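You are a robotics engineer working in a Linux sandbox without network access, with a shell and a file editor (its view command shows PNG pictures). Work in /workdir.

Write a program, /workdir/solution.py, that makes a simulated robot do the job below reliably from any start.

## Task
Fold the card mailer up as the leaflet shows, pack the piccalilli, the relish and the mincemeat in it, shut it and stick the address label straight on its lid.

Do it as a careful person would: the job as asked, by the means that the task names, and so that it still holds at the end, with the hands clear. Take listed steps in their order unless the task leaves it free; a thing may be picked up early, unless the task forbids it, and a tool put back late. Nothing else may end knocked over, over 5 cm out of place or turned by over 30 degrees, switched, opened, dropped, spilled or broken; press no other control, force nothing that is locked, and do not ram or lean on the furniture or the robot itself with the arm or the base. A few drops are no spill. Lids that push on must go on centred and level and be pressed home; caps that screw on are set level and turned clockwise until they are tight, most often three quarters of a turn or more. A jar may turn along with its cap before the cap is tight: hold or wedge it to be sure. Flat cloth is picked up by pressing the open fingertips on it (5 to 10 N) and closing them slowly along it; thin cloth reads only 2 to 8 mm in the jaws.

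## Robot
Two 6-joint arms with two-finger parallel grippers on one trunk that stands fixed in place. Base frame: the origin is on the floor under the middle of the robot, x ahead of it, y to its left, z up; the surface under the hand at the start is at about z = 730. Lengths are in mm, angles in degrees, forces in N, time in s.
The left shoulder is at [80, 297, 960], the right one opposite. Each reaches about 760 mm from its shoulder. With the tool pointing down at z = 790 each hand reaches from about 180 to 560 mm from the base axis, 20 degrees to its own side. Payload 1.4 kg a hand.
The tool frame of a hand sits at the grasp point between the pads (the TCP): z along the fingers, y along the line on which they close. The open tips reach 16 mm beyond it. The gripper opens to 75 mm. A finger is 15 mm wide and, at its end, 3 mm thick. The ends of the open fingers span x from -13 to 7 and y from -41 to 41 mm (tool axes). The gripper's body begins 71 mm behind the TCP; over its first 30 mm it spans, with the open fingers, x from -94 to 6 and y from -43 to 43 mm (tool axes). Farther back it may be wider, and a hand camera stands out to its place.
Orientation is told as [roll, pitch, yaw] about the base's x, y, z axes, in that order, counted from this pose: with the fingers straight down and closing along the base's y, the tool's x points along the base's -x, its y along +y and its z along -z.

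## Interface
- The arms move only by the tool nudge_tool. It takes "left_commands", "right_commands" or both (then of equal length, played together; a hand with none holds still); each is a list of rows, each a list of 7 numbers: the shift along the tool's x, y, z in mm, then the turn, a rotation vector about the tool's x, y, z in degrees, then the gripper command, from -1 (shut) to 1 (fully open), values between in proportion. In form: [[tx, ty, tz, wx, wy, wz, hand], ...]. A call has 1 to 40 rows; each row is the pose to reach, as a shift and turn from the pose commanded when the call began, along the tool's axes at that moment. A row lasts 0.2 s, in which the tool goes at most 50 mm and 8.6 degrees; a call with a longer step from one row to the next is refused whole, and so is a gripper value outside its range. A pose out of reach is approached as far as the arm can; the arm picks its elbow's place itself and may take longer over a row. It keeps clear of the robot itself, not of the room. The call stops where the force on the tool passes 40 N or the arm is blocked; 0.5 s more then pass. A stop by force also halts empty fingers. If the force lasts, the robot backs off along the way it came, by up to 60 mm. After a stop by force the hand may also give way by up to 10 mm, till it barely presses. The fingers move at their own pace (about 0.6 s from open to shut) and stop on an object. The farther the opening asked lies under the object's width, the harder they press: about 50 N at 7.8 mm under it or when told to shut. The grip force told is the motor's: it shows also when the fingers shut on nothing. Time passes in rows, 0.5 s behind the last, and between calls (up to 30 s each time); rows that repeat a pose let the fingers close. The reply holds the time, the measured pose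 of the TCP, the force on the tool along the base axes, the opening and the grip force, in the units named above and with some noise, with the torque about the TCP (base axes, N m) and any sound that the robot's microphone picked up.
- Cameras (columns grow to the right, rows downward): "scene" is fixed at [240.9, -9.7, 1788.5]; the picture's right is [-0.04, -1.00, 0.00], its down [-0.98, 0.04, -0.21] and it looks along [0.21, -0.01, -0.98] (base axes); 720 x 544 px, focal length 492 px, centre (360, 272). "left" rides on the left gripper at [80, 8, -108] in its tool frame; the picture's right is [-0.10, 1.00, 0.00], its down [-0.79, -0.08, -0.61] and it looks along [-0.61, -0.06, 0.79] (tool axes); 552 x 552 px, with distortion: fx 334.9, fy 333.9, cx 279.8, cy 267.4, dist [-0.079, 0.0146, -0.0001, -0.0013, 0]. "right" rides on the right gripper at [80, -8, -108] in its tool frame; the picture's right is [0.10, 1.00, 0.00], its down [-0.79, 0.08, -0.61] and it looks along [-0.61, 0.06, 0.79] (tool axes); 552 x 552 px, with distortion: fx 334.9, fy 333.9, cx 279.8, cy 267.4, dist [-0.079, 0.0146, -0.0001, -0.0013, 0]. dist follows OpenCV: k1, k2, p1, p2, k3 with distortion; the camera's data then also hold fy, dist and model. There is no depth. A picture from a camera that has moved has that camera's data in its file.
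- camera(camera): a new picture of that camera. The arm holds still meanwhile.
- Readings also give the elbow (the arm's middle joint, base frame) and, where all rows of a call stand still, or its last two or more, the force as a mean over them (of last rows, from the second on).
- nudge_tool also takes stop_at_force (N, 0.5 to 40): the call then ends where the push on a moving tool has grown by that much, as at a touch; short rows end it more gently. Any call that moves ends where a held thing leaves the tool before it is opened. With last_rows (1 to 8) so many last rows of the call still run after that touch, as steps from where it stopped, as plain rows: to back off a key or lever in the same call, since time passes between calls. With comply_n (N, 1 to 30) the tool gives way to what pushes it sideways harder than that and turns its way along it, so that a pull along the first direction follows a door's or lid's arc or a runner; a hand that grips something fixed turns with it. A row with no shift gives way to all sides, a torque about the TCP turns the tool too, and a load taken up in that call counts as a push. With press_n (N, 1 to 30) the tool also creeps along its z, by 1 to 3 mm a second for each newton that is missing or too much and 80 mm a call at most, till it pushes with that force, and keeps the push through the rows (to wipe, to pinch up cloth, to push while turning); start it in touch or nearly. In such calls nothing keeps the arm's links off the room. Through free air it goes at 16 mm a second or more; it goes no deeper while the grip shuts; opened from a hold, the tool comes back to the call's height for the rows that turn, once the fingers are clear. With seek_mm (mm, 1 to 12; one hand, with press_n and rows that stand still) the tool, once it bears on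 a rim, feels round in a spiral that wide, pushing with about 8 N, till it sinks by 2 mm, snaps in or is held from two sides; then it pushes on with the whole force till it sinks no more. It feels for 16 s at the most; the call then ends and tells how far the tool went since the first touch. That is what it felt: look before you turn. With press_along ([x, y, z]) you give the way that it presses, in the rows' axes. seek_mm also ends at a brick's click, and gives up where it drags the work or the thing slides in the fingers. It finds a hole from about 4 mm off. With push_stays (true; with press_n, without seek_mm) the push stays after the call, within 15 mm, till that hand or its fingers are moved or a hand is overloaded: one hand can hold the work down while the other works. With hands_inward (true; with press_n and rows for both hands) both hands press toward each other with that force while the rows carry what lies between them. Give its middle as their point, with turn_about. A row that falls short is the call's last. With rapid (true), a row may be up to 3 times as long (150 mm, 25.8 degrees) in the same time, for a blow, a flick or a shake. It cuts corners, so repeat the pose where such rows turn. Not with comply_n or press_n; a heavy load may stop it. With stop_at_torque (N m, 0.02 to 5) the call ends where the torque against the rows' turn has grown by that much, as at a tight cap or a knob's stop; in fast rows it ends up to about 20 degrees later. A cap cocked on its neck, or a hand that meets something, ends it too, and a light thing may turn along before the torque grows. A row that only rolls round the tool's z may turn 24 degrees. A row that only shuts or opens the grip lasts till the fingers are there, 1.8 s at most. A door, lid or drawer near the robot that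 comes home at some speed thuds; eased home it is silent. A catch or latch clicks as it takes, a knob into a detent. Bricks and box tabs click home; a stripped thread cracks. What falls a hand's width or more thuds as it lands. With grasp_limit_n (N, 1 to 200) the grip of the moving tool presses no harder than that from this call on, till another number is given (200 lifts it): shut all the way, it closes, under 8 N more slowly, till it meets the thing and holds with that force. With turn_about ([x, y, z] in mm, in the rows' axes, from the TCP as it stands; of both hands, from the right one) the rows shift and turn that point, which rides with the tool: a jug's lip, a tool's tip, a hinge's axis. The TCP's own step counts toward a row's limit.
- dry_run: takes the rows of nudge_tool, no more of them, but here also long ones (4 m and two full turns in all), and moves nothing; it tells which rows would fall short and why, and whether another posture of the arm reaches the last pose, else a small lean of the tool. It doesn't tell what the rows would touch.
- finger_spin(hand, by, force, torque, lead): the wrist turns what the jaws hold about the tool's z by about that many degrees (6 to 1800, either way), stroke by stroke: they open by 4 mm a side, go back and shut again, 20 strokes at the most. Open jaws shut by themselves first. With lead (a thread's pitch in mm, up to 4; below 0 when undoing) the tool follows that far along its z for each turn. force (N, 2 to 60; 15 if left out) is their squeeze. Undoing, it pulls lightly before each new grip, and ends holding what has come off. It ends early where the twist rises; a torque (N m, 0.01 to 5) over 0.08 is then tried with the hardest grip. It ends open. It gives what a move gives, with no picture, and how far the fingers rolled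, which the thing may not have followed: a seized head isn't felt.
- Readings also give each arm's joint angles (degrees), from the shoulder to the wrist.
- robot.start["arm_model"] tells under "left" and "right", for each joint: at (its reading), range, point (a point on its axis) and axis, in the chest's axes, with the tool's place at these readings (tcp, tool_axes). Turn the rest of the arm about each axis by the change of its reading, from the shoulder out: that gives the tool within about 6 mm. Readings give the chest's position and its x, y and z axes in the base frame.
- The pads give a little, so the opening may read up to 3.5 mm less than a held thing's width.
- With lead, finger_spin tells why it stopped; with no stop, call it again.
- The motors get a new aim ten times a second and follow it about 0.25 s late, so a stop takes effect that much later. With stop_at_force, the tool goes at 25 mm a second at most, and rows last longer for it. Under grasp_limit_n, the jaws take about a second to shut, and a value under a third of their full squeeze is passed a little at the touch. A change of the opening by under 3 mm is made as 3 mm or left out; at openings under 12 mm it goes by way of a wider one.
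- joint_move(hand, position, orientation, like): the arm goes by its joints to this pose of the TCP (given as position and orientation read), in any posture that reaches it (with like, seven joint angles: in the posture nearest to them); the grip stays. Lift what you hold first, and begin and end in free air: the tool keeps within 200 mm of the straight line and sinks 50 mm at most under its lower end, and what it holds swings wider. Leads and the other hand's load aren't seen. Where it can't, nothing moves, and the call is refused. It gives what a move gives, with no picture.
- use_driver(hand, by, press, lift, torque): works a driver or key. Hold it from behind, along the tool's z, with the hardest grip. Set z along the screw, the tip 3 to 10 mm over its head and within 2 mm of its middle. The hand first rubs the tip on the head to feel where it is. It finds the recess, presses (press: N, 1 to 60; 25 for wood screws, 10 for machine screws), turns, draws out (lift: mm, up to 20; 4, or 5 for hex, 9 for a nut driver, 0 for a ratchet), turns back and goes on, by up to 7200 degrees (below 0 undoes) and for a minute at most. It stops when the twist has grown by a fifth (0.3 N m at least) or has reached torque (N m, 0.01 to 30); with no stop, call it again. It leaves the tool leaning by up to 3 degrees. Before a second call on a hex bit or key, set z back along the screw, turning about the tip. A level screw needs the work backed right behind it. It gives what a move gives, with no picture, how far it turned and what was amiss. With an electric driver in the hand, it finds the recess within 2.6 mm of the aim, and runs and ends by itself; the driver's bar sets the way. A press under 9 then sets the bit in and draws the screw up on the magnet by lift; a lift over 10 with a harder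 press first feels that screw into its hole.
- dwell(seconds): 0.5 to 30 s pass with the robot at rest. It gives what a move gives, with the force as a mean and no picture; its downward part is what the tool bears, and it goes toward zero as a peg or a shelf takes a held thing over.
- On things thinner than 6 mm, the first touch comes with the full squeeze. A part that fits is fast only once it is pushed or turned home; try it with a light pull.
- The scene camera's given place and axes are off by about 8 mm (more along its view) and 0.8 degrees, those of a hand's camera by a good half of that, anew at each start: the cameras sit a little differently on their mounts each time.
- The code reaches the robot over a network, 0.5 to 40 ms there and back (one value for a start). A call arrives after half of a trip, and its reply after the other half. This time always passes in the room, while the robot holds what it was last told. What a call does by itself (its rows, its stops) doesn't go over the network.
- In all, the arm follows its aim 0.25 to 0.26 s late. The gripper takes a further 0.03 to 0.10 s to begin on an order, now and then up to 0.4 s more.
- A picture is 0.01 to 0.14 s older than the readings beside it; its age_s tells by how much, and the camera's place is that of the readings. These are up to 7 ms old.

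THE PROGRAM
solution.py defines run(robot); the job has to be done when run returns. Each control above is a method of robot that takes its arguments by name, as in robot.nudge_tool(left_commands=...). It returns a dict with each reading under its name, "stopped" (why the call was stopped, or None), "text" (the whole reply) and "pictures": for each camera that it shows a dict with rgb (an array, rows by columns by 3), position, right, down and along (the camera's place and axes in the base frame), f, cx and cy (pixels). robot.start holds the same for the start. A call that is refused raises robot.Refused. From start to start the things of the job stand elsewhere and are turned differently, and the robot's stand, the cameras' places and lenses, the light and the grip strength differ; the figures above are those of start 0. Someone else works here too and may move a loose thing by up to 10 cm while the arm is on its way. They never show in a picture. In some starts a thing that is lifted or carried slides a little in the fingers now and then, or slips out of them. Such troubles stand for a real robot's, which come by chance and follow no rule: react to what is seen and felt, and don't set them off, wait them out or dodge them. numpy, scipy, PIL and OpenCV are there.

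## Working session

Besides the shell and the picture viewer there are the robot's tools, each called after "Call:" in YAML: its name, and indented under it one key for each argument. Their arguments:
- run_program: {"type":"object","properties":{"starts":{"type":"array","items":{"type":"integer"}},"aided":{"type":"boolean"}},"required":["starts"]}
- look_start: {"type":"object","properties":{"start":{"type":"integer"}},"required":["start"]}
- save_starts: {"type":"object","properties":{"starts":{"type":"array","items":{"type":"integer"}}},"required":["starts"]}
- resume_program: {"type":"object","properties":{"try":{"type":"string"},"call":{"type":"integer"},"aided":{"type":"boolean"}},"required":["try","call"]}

Start 0 reads:
time: 0.0
left_position: [332.7, 261.3, 985.7]
left_orientation: [0.6, -0.3, -0.3]
left_ft_force: [0.4, 0.2, 0.4]
left_moment: [-0.01, 0.02, -0.02]
left_width: 74.9
left_grip_force: 0.0
left_joint angles: [7.3, 10.0, 0.0, 92.3, 77.4, 90.6, 7.1]
left_elbow: [124.9, 292.1, 1220.1]
right_position: [319.9, -90.4, 954.8]
right_orientation: [0.1, -0.2, 0.9]
right_ft_force: [-0.4, 0.0, -0.1]
right_moment: [-0.02, -0.02, -0.01]
right_width: 74.9
right_grip_force: 0.1
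right_joint angles: [34.7, 21.4, 0.0, 84.7, 73.6, 90.0, 33.8]
right_elbow: [155.9, -233.8, 1206.0]
chest position: [0.0, -0.0, 960.1]
chest axes: [[1.0, -0.0002, 0.0], [0.0002, 1.0, 0.0], [0.0, 0.0, 1.0]]
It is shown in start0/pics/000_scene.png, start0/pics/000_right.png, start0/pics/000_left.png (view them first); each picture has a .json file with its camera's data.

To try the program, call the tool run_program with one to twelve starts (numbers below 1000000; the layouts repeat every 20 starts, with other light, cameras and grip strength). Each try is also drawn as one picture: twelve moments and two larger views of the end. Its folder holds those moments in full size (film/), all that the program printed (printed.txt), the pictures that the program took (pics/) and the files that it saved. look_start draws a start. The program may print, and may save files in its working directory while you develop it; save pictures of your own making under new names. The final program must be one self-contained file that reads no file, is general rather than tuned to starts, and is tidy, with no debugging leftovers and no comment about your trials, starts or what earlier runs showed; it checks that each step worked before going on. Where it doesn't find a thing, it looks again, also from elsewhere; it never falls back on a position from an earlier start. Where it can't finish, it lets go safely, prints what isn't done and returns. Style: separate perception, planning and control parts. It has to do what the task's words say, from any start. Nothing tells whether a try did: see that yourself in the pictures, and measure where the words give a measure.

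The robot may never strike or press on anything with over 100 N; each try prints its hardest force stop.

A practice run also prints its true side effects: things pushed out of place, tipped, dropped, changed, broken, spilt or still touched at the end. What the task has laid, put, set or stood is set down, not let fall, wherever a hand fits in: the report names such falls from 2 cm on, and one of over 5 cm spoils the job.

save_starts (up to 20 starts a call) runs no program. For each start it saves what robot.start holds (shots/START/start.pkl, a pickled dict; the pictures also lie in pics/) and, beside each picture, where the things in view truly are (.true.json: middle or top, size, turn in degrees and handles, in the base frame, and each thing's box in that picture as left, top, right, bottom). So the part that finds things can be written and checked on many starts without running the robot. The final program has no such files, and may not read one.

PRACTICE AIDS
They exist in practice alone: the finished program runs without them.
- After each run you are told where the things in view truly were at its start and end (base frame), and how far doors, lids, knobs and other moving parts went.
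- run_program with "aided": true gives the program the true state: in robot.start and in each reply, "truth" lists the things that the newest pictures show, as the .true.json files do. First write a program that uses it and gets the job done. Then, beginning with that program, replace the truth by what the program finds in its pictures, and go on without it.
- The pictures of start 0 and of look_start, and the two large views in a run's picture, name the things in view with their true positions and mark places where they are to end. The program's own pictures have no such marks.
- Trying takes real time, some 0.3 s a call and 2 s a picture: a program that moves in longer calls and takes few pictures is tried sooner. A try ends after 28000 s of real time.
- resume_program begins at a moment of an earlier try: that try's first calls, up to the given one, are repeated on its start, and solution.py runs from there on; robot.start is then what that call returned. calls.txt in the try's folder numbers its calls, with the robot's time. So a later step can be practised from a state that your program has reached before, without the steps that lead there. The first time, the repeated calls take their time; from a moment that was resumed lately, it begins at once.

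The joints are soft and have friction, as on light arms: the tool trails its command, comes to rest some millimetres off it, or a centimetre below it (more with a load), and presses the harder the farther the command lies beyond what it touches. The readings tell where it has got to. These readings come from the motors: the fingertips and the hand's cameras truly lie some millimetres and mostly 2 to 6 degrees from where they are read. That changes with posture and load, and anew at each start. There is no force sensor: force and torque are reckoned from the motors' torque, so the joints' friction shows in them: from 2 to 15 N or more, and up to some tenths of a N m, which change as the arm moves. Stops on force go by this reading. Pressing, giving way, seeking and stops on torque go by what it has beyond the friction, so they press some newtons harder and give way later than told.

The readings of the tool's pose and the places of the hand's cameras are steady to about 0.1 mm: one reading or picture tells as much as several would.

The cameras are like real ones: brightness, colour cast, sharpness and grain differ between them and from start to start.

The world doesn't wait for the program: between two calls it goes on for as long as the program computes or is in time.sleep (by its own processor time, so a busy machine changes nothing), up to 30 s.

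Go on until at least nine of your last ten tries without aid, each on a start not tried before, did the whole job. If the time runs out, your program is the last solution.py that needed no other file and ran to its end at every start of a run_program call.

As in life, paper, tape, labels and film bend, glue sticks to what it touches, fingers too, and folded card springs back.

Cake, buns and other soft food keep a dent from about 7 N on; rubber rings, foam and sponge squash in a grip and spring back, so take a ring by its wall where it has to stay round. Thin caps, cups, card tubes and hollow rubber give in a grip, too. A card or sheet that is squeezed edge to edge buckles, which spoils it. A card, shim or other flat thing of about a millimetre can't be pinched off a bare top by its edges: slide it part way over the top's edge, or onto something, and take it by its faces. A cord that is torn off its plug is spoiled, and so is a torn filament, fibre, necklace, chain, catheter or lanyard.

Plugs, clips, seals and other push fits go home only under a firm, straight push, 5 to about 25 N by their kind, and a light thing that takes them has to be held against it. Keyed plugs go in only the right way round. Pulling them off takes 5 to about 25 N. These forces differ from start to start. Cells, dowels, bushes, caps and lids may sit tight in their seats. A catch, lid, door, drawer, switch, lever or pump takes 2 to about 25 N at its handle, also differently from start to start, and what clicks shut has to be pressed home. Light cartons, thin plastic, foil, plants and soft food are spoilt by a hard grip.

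```bash
cd /workdir; ls -laR . | head -50; cat start0/pics/*.json; nproc; free -g; python3 -c "import numpy, scipy, cv2, PIL; print(numpy.__version__, scipy.__version__, cv2.__version__, PIL.__version__)"; python3 --version
```

```text
.:
total 16
drwxr-xr-x  4 agent agent 4096 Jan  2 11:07 .
drwxr-xr-x 22 root  root  4096 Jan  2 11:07 ..
drwxr-xr-x  2 agent agent 4096 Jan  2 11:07 pics
drwxr-xr-x  3 agent agent 4096 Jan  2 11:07 start0

./pics:
total 8
drwxr-xr-x 2 agent agent 4096 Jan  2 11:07 .
drwxr-xr-x 4 agent agent 4096 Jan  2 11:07 ..

./start0:
total 12
drwxr-xr-x 3 agent agent 4096 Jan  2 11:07 .
drwxr-xr-x 4 agent agent 4096 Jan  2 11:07 ..
drwxr-xr-x 2 agent agent 4096 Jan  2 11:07 pics

./start0/pics:
total 1368
drwxr-xr-x 2 agent agent   4096 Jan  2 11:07 .
drwxr-xr-x 3 agent agent   4096 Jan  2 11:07 ..
-rw-r--r-- 1 agent agent    276 Jan  1  1970 000_left.json
-rw-r--r-- 1 agent agent 371795 Jan  1  1970 000_left.png
-rw-r--r-- 1 agent agent    275 Jan  1  1970 000_right.json
-rw-r--r-- 1 agent agent 408252 Jan  1  1970 000_right.png
-rw-r--r-- 1 agent agent    194 Jan  1  1970 000_scene.json
-rw-r--r-- 1 agent agent 597103 Jan  1  1970 000_scene.png
{"position": [252.7, 269.8, 1094.2], "right": [0.1033, 0.9946, 0.0086], "down": [0.7824, -0.0866, 0.6167], "along": [0.6142, -0.0569, -0.7871], "f": 334.9, "cx": 279.8, "cy": 267.4, "fy": 333.9, "dist": [-0.079, 0.0146, -0.0001, -0.0013, 0], "model": "radial", "age_s": 0.038}{"position": [239.7, -100.2, 1062.3], "right": [-0.1114, 0.9938, -0.001], "down": [0.7831, 0.0885, 0.6156], "along": [0.6118, 0.0678, -0.788], "f": 334.9, "cx": 279.8, "cy": 267.4, "fy": 333.9, "dist": [-0.079, 0.0146, -0.0001, -0.0013, 0], "model": "radial", "age_s": 0.047}{"position": [240.9, -9.7, 1788.5], "right": [-0.0449, -0.999, 0.0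], "down": [-0.9761, 0.0439, -0.213], "along": [0.2128, -0.0096, -0.9771], "f": 492.3, "cx": 360.0, "cy": 272.0, "age_s": 0.075}2
               total        used        free      shared  buff/cache   available
Mem:               3           0           3           0           0           3
Swap:              0           0           0
2.3.5 1.16.1 4.12.0 12.3.0
Python 3.13.15
```

View /workdir/start0/pics/000_scene.png

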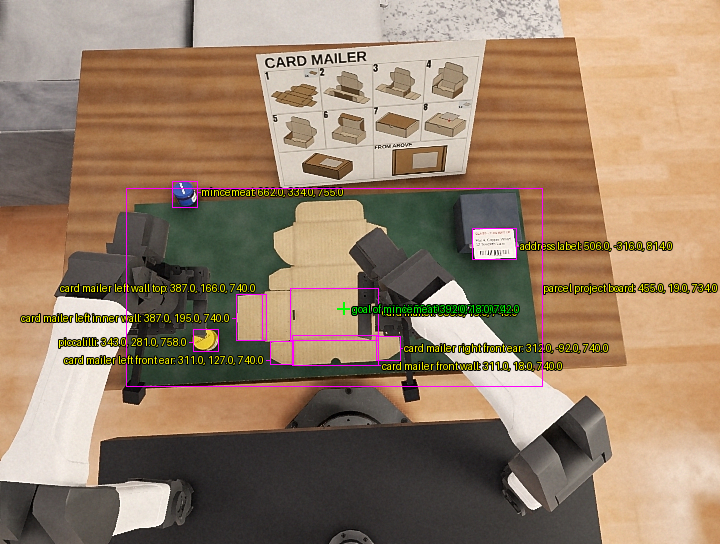

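View /workdir/start0/pics/000_right.png

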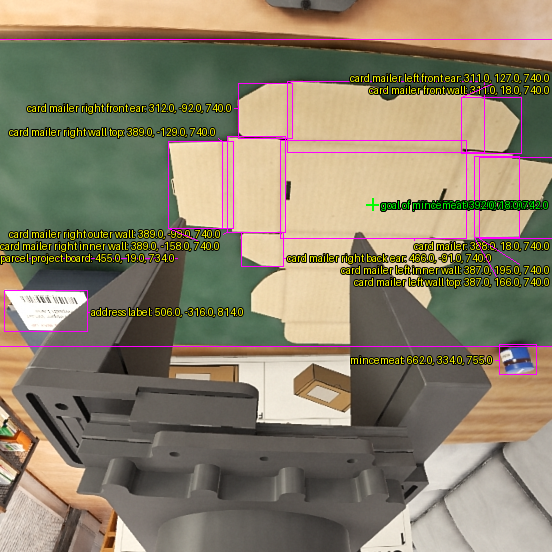

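View /workdir/start0/pics/000_left.png

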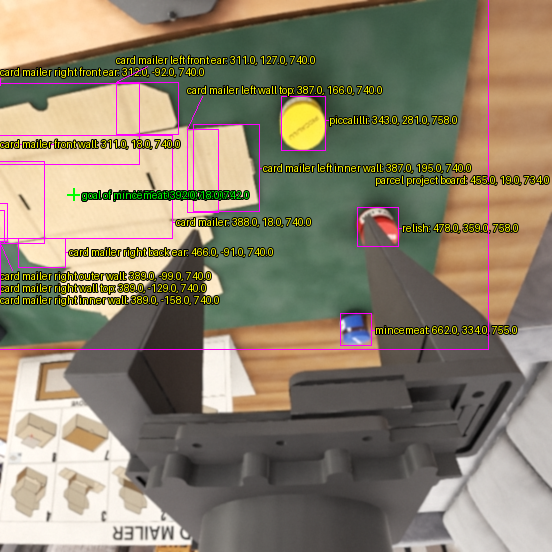

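Call:
save_starts:
  starts: [0,1,2,3,4,5,6,7,8,9,10,11,12,13,14,15,16,17,18,19]

```text
shots/0: start.pkl, pics/000_scene.true.json, pics/000_right.true.json, pics/000_left.true.json
shots/1: start.pkl, pics/000_scene.true.json, pics/000_right.true.json, pics/000_left.true.json
shots/2: start.pkl, pics/000_scene.true.json, pics/000_right.true.json, pics/000_left.true.json
shots/3: start.pkl, pics/000_scene.true.json, pics/000_right.true.json, pics/000_left.true.json
shots/4: start.pkl, pics/000_scene.true.json, pics/000_right.true.json, pics/000_left.true.json
shots/5: start.pkl, pics/000_scene.true.json, pics/000_right.true.json, pics/000_left.true.json
shots/6: start.pkl, pics/000_scene.true.json, pics/000_right.true.json, pics/000_left.true.json
shots/7: start.pkl, pics/000_scene.true.json, pics/000_right.true.json, pics/000_left.true.json
shots/8: start.pkl, pics/000_scene.true.json, pics/000_right.true.json, pics/000_left.true.json
shots/9: start.pkl, pics/000_scene.true.json, pics/000_right.true.json, pics/000_left.true.json
shots/10: start.pkl, pics/000_scene.true.json, pics/000_right.true.json, pics/000_left.true.json
shots/11: start.pkl, pics/000_scene.true.json, pics/000_right.true.json, pics/000_left.true.json
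shots/12: start.pkl, pics/000_scene.true.json, pics/000_right.true.json, pics/000_left.true.json
shots/13: start.pkl, pics/000_scene.true.json, pics/000_right.true.json, pics/000_left.true.json
shots/14: start.pkl, pics/000_scene.true.json, pics/000_right.true.json, pics/000_left.true.json
shots/15: start.pkl, pics/000_scene.true.json, pics/000_right.true.json, pics/000_left.true.json
shots/16: start.pkl, pics/000_scene.true.json, pics/000_right.true.json, pics/000_left.true.json
shots/17: start.pkl, pics/000_scene.true.json, pics/000_right.true.json, pics/000_left.true.json
shots/18: start.pkl, pics/000_scene.true.json, pics/000_right.true.json, pics/000_left.true.json
shots/19: start.pkl, pics/000_scene.true.json, pics/000_right.true.json, pics/000_left.true.json
```

```bash
cd /workdir; ls -R . | head -80
```

```text
.:
pics
shots
start0

./pics:

./shots:
0
1
10
11
12
13
14
15
16
17
18
19
2
3
4
5
6
7
8
9

./shots/0:
pics
start.pkl

./shots/0/pics:
000_left.json
000_left.png
000_left.true.json
000_right.json
000_right.png
000_right.true.json
000_scene.json
000_scene.png
000_scene.true.json

./shots/1:
pics
start.pkl

./shots/1/pics:
000_left.json
000_left.png
000_left.true.json
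000_right.json
000_right.png
000_right.true.json
000_scene.json
000_scene.png
000_scene.true.json

./shots/10:
pics
start.pkl

./shots/10/pics:
000_left.json
000_left.png
000_left.true.json
000_right.json
000_right.png
000_right.true.json
000_scene.json
000_scene.png
000_scene.true.json

./shots/11:
pics
start.pkl

./shots/11/pics:
000_left.json
```

```bash
cd /workdir; cat shots/0/pics/000_scene.true.json; echo; cat shots/0/pics/000_left.true.json; echo; python3 -c "
import pickle
s=pickle.load(open('shots/0/start.pkl','rb'))
for k,v in s.items():
    if k=='pictures':
        for c,p in v.items(): print(c,{a:(b if a!='rgb' else b.shape) for a,b in p.items()})
    else: print(k,repr(v))
"
```

```text
{"time_s": 0.0, "things": [{"name": "card mailer", "centre": [388.0, 18.0, 740.0], "size": [181.0, 103.0, 3.0], "yaw": -90.0, "tilt": 0, "foot_top_z": [739.0, 742.0], "box": [290, 288, 378, 340]}, {"name": "piccalilli", "centre": [343.0, 281.0, 758.0], "size": [42.0, 42.0, 38.0], "yaw": -60.0, "tilt": 0, "foot_top_z": [739.0, 777.0], "box": [193, 329, 218, 351]}, {"name": "card mailer inside", "top": [392.0, 18.0, 742.0], "size": [137.0, 76.0], "yaw": -90.0}, {"name": "relish", "centre": [478.0, 359.0, 758.0], "size": [42.0, 42.0, 38.0], "yaw": -90.0, "tilt": 0, "foot_top_z": [739.0, 777.0]}, {"name": "mincemeat", "centre": [662.0, 334.0, 755.0], "size": [42.0, 42.0, 38.0], "yaw": 23.0, "tilt": 21, "foot_top_z": [728.0, 783.0], "box": [172, 181, 197, 207]}, {"name": "address label", "centre": [506.0, -316.0, 814.0], "size": [85.0, 62.0, 0.0], "yaw": -90.0, "tilt": 0, "foot_top_z": [814.0, 815.0], "box": [472, 228, 516, 259]}, {"name": "card mailer right front ear", "centre": [312.0, -92.0, 740.0], "handles": [[316.0, -109.0, 740.0]], "moves": "turns", "axis": [-1.0, -0.01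, 0.0], "pivot": [310.0, -70.0, 740.0], "now": -0.0, "shut_open": [90.0, 0.0], "box": [376, 336, 400, 360]}, {"name": "card mailer right outer wall", "centre": [389.0, -99.0, 740.0], "moves": "turns", "axis": [-1.0, -0.01, 0.0], "pivot": [389.0, -73.0, 740.0], "now": 0.0, "shut_open": [90.0, 0.0]}, {"name": "card mailer right wall top", "centre": [389.0, -129.0, 740.0], "moves": "turns", "axis": [-1.0, -0.01, 0.0], "pivot": [389.0, -126.0, 740.0], "now": -0.0, "shut_open": [90.0, 0.0]}, {"name": "card mailer right inner wall", "centre": [389.0, -158.0, 740.0], "handles": [[390.0, -177.0, 740.0]], "moves": "turns", "axis": [-1.0, -0.01, 0.0], "pivot": [389.0, -132.0, 740.0], "now": -0.0, "shut_open": [90.0, 0.0]}, {"name": "card mailer front wall", "centre": [311.0, 18.0, 740.0], "moves": "turns", "axis": [-0.01, 1.0, 0.0], "pivot": [337.0, 18.0, 740.0], "now": 0.0, "shut_open": [90.0, 0.0], "box": [292, 335, 378, 365]}, {"name": "card mailer right back ear", "centre": [466.0, -91.0, 740.0], "handles": [[462.0, -108.0, 740.0]], "moves": "turns", "axis": [-1.0, -0.01, 0.0], "pivot": [468.0, -69.0, 740.0], "now": 0.0, "shut_open": [90.0, 0.0]}, {"name": "card mailer left inner wall", "centre": [387.0, 195.0, 740.0], "handles": [[387.0, 213.0, 740.0]], "moves": "turns", "axis": [1.0, 0.01, 0.0], "pivot": [387.0, 169.0, 740.0], "now": -0.0, "shut_open": [90.0, 0.0], "box": [236, 294, 262, 340]}, {"name": "card mailer left wall top", "centre": [387.0, 166.0, 740.0], "moves": "turns", "axis": [1.0, 0.01, 0.0], "pivot": [387.0, 162.0, 740.0], "now": -0.0, "shut_open": [90.0, 0.0], "box": [262, 294, 266, 340]}, {"name": "parcel project board", "centre": [455.0, 19.0, 734.0], "size": [860.0, 395.0, 9.0], "yaw": -90.0, "tilt": 0, "foot_top_z": [730.0, 739.0], "box": [126, 188, 542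, 386]}, {"name": "card mailer left front ear", "centre": [311.0, 127.0, 740.0], "handles": [[315.0, 145.0, 740.0]], "moves": "turns", "axis": [1.0, 0.01, 0.0], "pivot": [309.0, 105.0, 740.0], "now": -0.0, "shut_open": [90.0, 0.0], "box": [270, 341, 293, 364]}]}
{"time_s": 0.0, "things": [{"name": "card mailer", "centre": [388.0, 18.0, 740.0], "size": [181.0, 103.0, 3.0], "yaw": -90.0, "tilt": 0, "foot_top_z": [739.0, 742.0], "box": [-7, 135, 172, 238]}, {"name": "piccalilli", "centre": [343.0, 281.0, 758.0], "size": [42.0, 42.0, 38.0], "yaw": -60.0, "tilt": 0, "foot_top_z": [739.0, 777.0], "box": [281, 96, 325, 150]}, {"name": "card mailer inside", "top": [392.0, 18.0, 742.0], "size": [137.0, 76.0], "yaw": -90.0}, {"name": "relish", "centre": [478.0, 359.0, 758.0], "size": [42.0, 42.0, 38.0], "yaw": -90.0, "tilt": 0, "foot_top_z": [739.0, 777.0], "box": [357, 207, 398, 246]}, {"name": "mincemeat", "centre": [662.0, 334.0, 755.0], "size": [42.0, 42.0, 38.0], "yaw": 23.0, "tilt": 21, "foot_top_z": [728.0, 783.0], "box": [340, 313, 371, 345]}, {"name": "address label", "centre": [506.0, -316.0, 814.0], "size": [85.0, 62.0, 0.0], "yaw": -90.0, "tilt": 0, "foot_top_z": [814.0, 815.0]}, {"name": "card mailer right front ear", "centre": [312.0, -92.0, 740.0], "handles": [[316.0, -109.0, 740.0]], "moves": "turns", "axis": [-1.0, -0.01, 0.0], "pivot": [310.0, -70.0, 740.0], "now": -0.0, "shut_open": [90.0, 0.0], "box": [-19, 140, -4, 164]}, {"name": "card mailer right outer wall", "centre": [389.0, -99.0, 740.0], "moves": "turns", "axis": [-1.0, -0.01, 0.0], "pivot": [389.0, -73.0, 740.0], "now": 0.0, "shut_open": [90.0, 0.0], "box": [-20, 161, 44, 243]}, {"name": "card mailer right wall top", "centre": [389.0, -129.0, 740.0], "moves": "turns", "axis": [-1.0, -0.01, 0.0], "pivot":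 [389.0, -126.0, 740.0], "now": -0.0, "shut_open": [90.0, 0.0], "box": [-20, 203, 7, 241]}, {"name": "card mailer right inner wall", "centre": [389.0, -158.0, 740.0], "handles": [[390.0, -177.0, 740.0]], "moves": "turns", "axis": [-1.0, -0.01, 0.0], "pivot": [389.0, -132.0, 740.0], "now": -0.0, "shut_open": [90.0, 0.0], "box": [-20, 210, 4, 243]}, {"name": "card mailer front wall", "centre": [311.0, 18.0, 740.0], "moves": "turns", "axis": [-0.01, 1.0, 0.0], "pivot": [337.0, 18.0, 740.0], "now": 0.0, "shut_open": [90.0, 0.0], "box": [-19, 83, 139, 164]}, {"name": "card mailer right back ear", "centre": [466.0, -91.0, 740.0], "handles": [[462.0, -108.0, 740.0]], "moves": "turns", "axis": [-1.0, -0.01, 0.0], "pivot": [468.0, -69.0, 740.0], "now": 0.0, "shut_open": [90.0, 0.0], "box": [18, 238, 65, 267]}, {"name": "card mailer left inner wall", "centre": [387.0, 195.0, 740.0], "handles": [[387.0, 213.0, 740.0]], "moves": "turns", "axis": [1.0, 0.01, 0.0], "pivot": [387.0, 169.0, 740.0], "now": -0.0, "shut_open": [90.0, 0.0], "box": [193, 124, 259, 211]}, {"name": "card mailer left wall top", "centre": [387.0, 166.0, 740.0], "moves": "turns", "axis": [1.0, 0.01, 0.0], "pivot": [387.0, 162.0, 740.0], "now": -0.0, "shut_open": [90.0, 0.0], "box": [187, 129, 218, 212]}, {"name": "parcel project board", "centre": [455.0, 19.0, 734.0], "size": [860.0, 395.0, 9.0], "yaw": -90.0, "tilt": 0, "foot_top_z": [730.0, 739.0], "box": [-19, -7, 488, 349]}, {"name": "card mailer left front ear", "centre": [311.0, 127.0, 740.0], "handles": [[315.0, 145.0, 740.0]], "moves": "turns", "axis": [1.0, 0.01, 0.0], "pivot": [309.0, 105.0, 740.0], "now": -0.0, "shut_open": [90.0, 0.0], "box": [116, 82, 178, 134]}]}
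stopped None
text 'time: 0.0\nleft_position: [332.7, 261.3, 985.7]\nleft_orientation: [0.6, -0.3, -0.3]\nleft_ft_force: [0.4, 0.2, 0.4]\nleft_moment: [-0.01, 0.02, -0.02]\nleft_width: 74.9\nleft_grip_force: 0.0\nleft_joint angles: [7.3, 10.0, 0.0, 92.3, 77.4, 90.6, 7.1]\nleft_elbow: [124.9, 292.1, 1220.1]\nright_position: [319.9, -90.4, 954.8]\nright_orientation: [0.1, -0.2, 0.9]\nright_ft_force: [-0.4, 0.0, -0.1]\nright_moment: [-0.02, -0.02, -0.01]\nright_width: 74.9\nright_grip_force: 0.1\nright_joint angles: [34.7, 21.4, 0.0, 84.7, 73.6, 90.0, 33.8]\nright_elbow: [155.9, -233.8, 1206.0]\nchest position: [0.0, -0.0, 960.1]\nchest axes: [[1.0, -0.0002, 0.0], [0.0002, 1.0, 0.0], [0.0, 0.0, 1.0]]'
time 0.0
left_position [332.7, 261.3, 985.7]
left_orientation [0.6, -0.3, -0.3]
left_ft_force [0.4, 0.2, 0.4]
left_moment [-0.01, 0.02, -0.02]
left_width 74.9
left_grip_force 0.0
left_joint angles [7.3, 10.0, 0.0, 92.3, 77.4, 90.6, 7.1]
left_elbow [124.9, 292.1, 1220.1]
right_position [319.9, -90.4, 954.8]
right_orientation [0.1, -0.2, 0.9]
right_ft_force [-0.4, 0.0, -0.1]
right_moment [-0.02, -0.02, -0.01]
right_width 74.9
right_grip_force 0.1
right_joint angles [34.7, 21.4, 0.0, 84.7, 73.6, 90.0, 33.8]
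right_elbow [155.9, -233.8, 1206.0]
chest position [0.0, -0.0, 960.1]
chest axes [[1.0, -0.0002, 0.0], [0.0002, 1.0, 0.0], [0.0, 0.0, 1.0]]
scene {'position': array([ 240.9,   -9.7, 1788.5]), 'right': array([-0.0449, -0.999 ,  0.    ]), 'down': array([-0.9761,  0.0439, -0.213 ]), 'along': array([ 0.2128, -0.0096, -0.9771]), 'f': 492.3, 'cx': 360.0, 'cy': 272.0, 'age_s': 0.075, 'rgb': (544, 720, 3)}
right {'position': array([ 239.7, -100.2, 1062.3]), 'right': array([-0.1114,  0.9938, -0.001 ]), 'down': array([0.7831, 0.0885, 0.6156]), 'along': array([ 0.6118,  0.0678, -0.788 ]), 'f': 334.9, 'cx': 279.8, 'cy': 267.4, 'fy': 333.9, 'dist': array([-0.079 ,  0.0146, -0.0001, -0.0013,  0.    ]), 'model': 'radial', 'age_s': 0.047, 'rgb': (552, 552, 3)}
left {'position': array([ 252.7,  269.8, 1094.2]), 'right': array([0.1033, 0.9946, 0.0086]), 'down': array([ 0.7824, -0.0866,  0.6167]), 'along': array([ 0.6142, -0.0569, -0.7871]), 'f': 334.9, 'cx': 279.8, 'cy': 267.4, 'fy': 333.9, 'dist': array([-0.079 ,  0.0146, -0.0001, -0.0013,  0.    ]), 'model': 'radial', 'age_s': 0.038, 'rgb': (552, 552, 3)}
arm_model {'left': {'at': [7.34, 9.96, 0.01, 92.33, 77.44, 90.62, 7.09], 'range': [[-148.0, 173.0], [-88.0, 118.0], [0.0, 0.0], [2.0, 175.0], [-88.0, 88.0], [2.0, 178.0], [-118.0, 118.0]], 'point': [[60.0, 300.0, -40.9], [79.8, 297.4, 0.0], [79.8, 297.4, 0.0], [125.1, 291.6, 260.0], [375.2, 259.4, 266.5], [414.7, 254.3, 192.7], [375.8, 259.7, 157.2]], 'axis': [[0.0, 0.0, -1.0], [0.1278, 0.9918, 0.0], [0.0, 0.0, 0.0], [0.1278, 0.9918, 0.0], [0.1278, 0.9918, 0.0], [0.9918, -0.1278, 0.0047], [-0.006, -0.0102, 0.9999]], 'slides': [False, False, False, False, False, False, False], 'tcp': [332.6, 261.2, 25.9], 'tool_axes': [[-1.0, 0.0043, -0.006], [0.0043, 0.9999, 0.0102], [0.006, 0.0102, -0.9999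]]}, 'right': {'at': [34.71, 21.42, 0.0, 84.71, 73.62, 90.05, 33.81], 'range': [[-148.0, 173.0], [-88.0, 118.0], [0.0, 0.0], [2.0, 175.0], [-88.0, 88.0], [2.0, 178.0], [-118.0, 118.0]], 'point': [[60.0, -300.0, -40.9], [76.4, -288.6, 0.0], [76.4, -288.6, 0.0], [155.7, -233.7, 245.8], [362.9, -90.2, 235.3], [395.6, -67.5, 161.5], [363.3, -90.0, 126.0]], 'axis': [[0.0, 0.0, 1.0], [-0.5694, 0.8221, 0.0], [0.0, 0.0, 0.0], [-0.5694, 0.8221, 0.0], [-0.5694, 0.8221, 0.0], [-0.8221, -0.5694, -0.0044], [0.0041, 0.0019, -1.0]], 'slides': [False, False, False, False, False, False, False], 'tcp': [319.9, -90.4, -5.2], 'tool_axes': [[-0.9999, -0.0156, -0.0041], [-0.0157, 0.9999, 0.0018], [0.0041, 0.0019, -1.0]]}}
```

```bash
cd /workdir; mkdir -p v; python3 -c "
from PIL import Image
ims=[Image.open(f'shots/{i}/pics/000_scene.png') for i in range(20)]
for k in range(2):
    W=Image.new('RGB',(4*500,3*380))
    for j,im in enumerate(ims[k*10:k*10+10]):
        W.paste(im.crop((80,20,620,430)).resize((500,380)),((j%4)*500,(j//4)*380))
    W.save(f'v/all{k}.png')
ims[0].crop((240,30,500,200)).resize((1560,1020),Image.LANCZOS).save('v/leaf.png')
"
```

```text
(no output)
```

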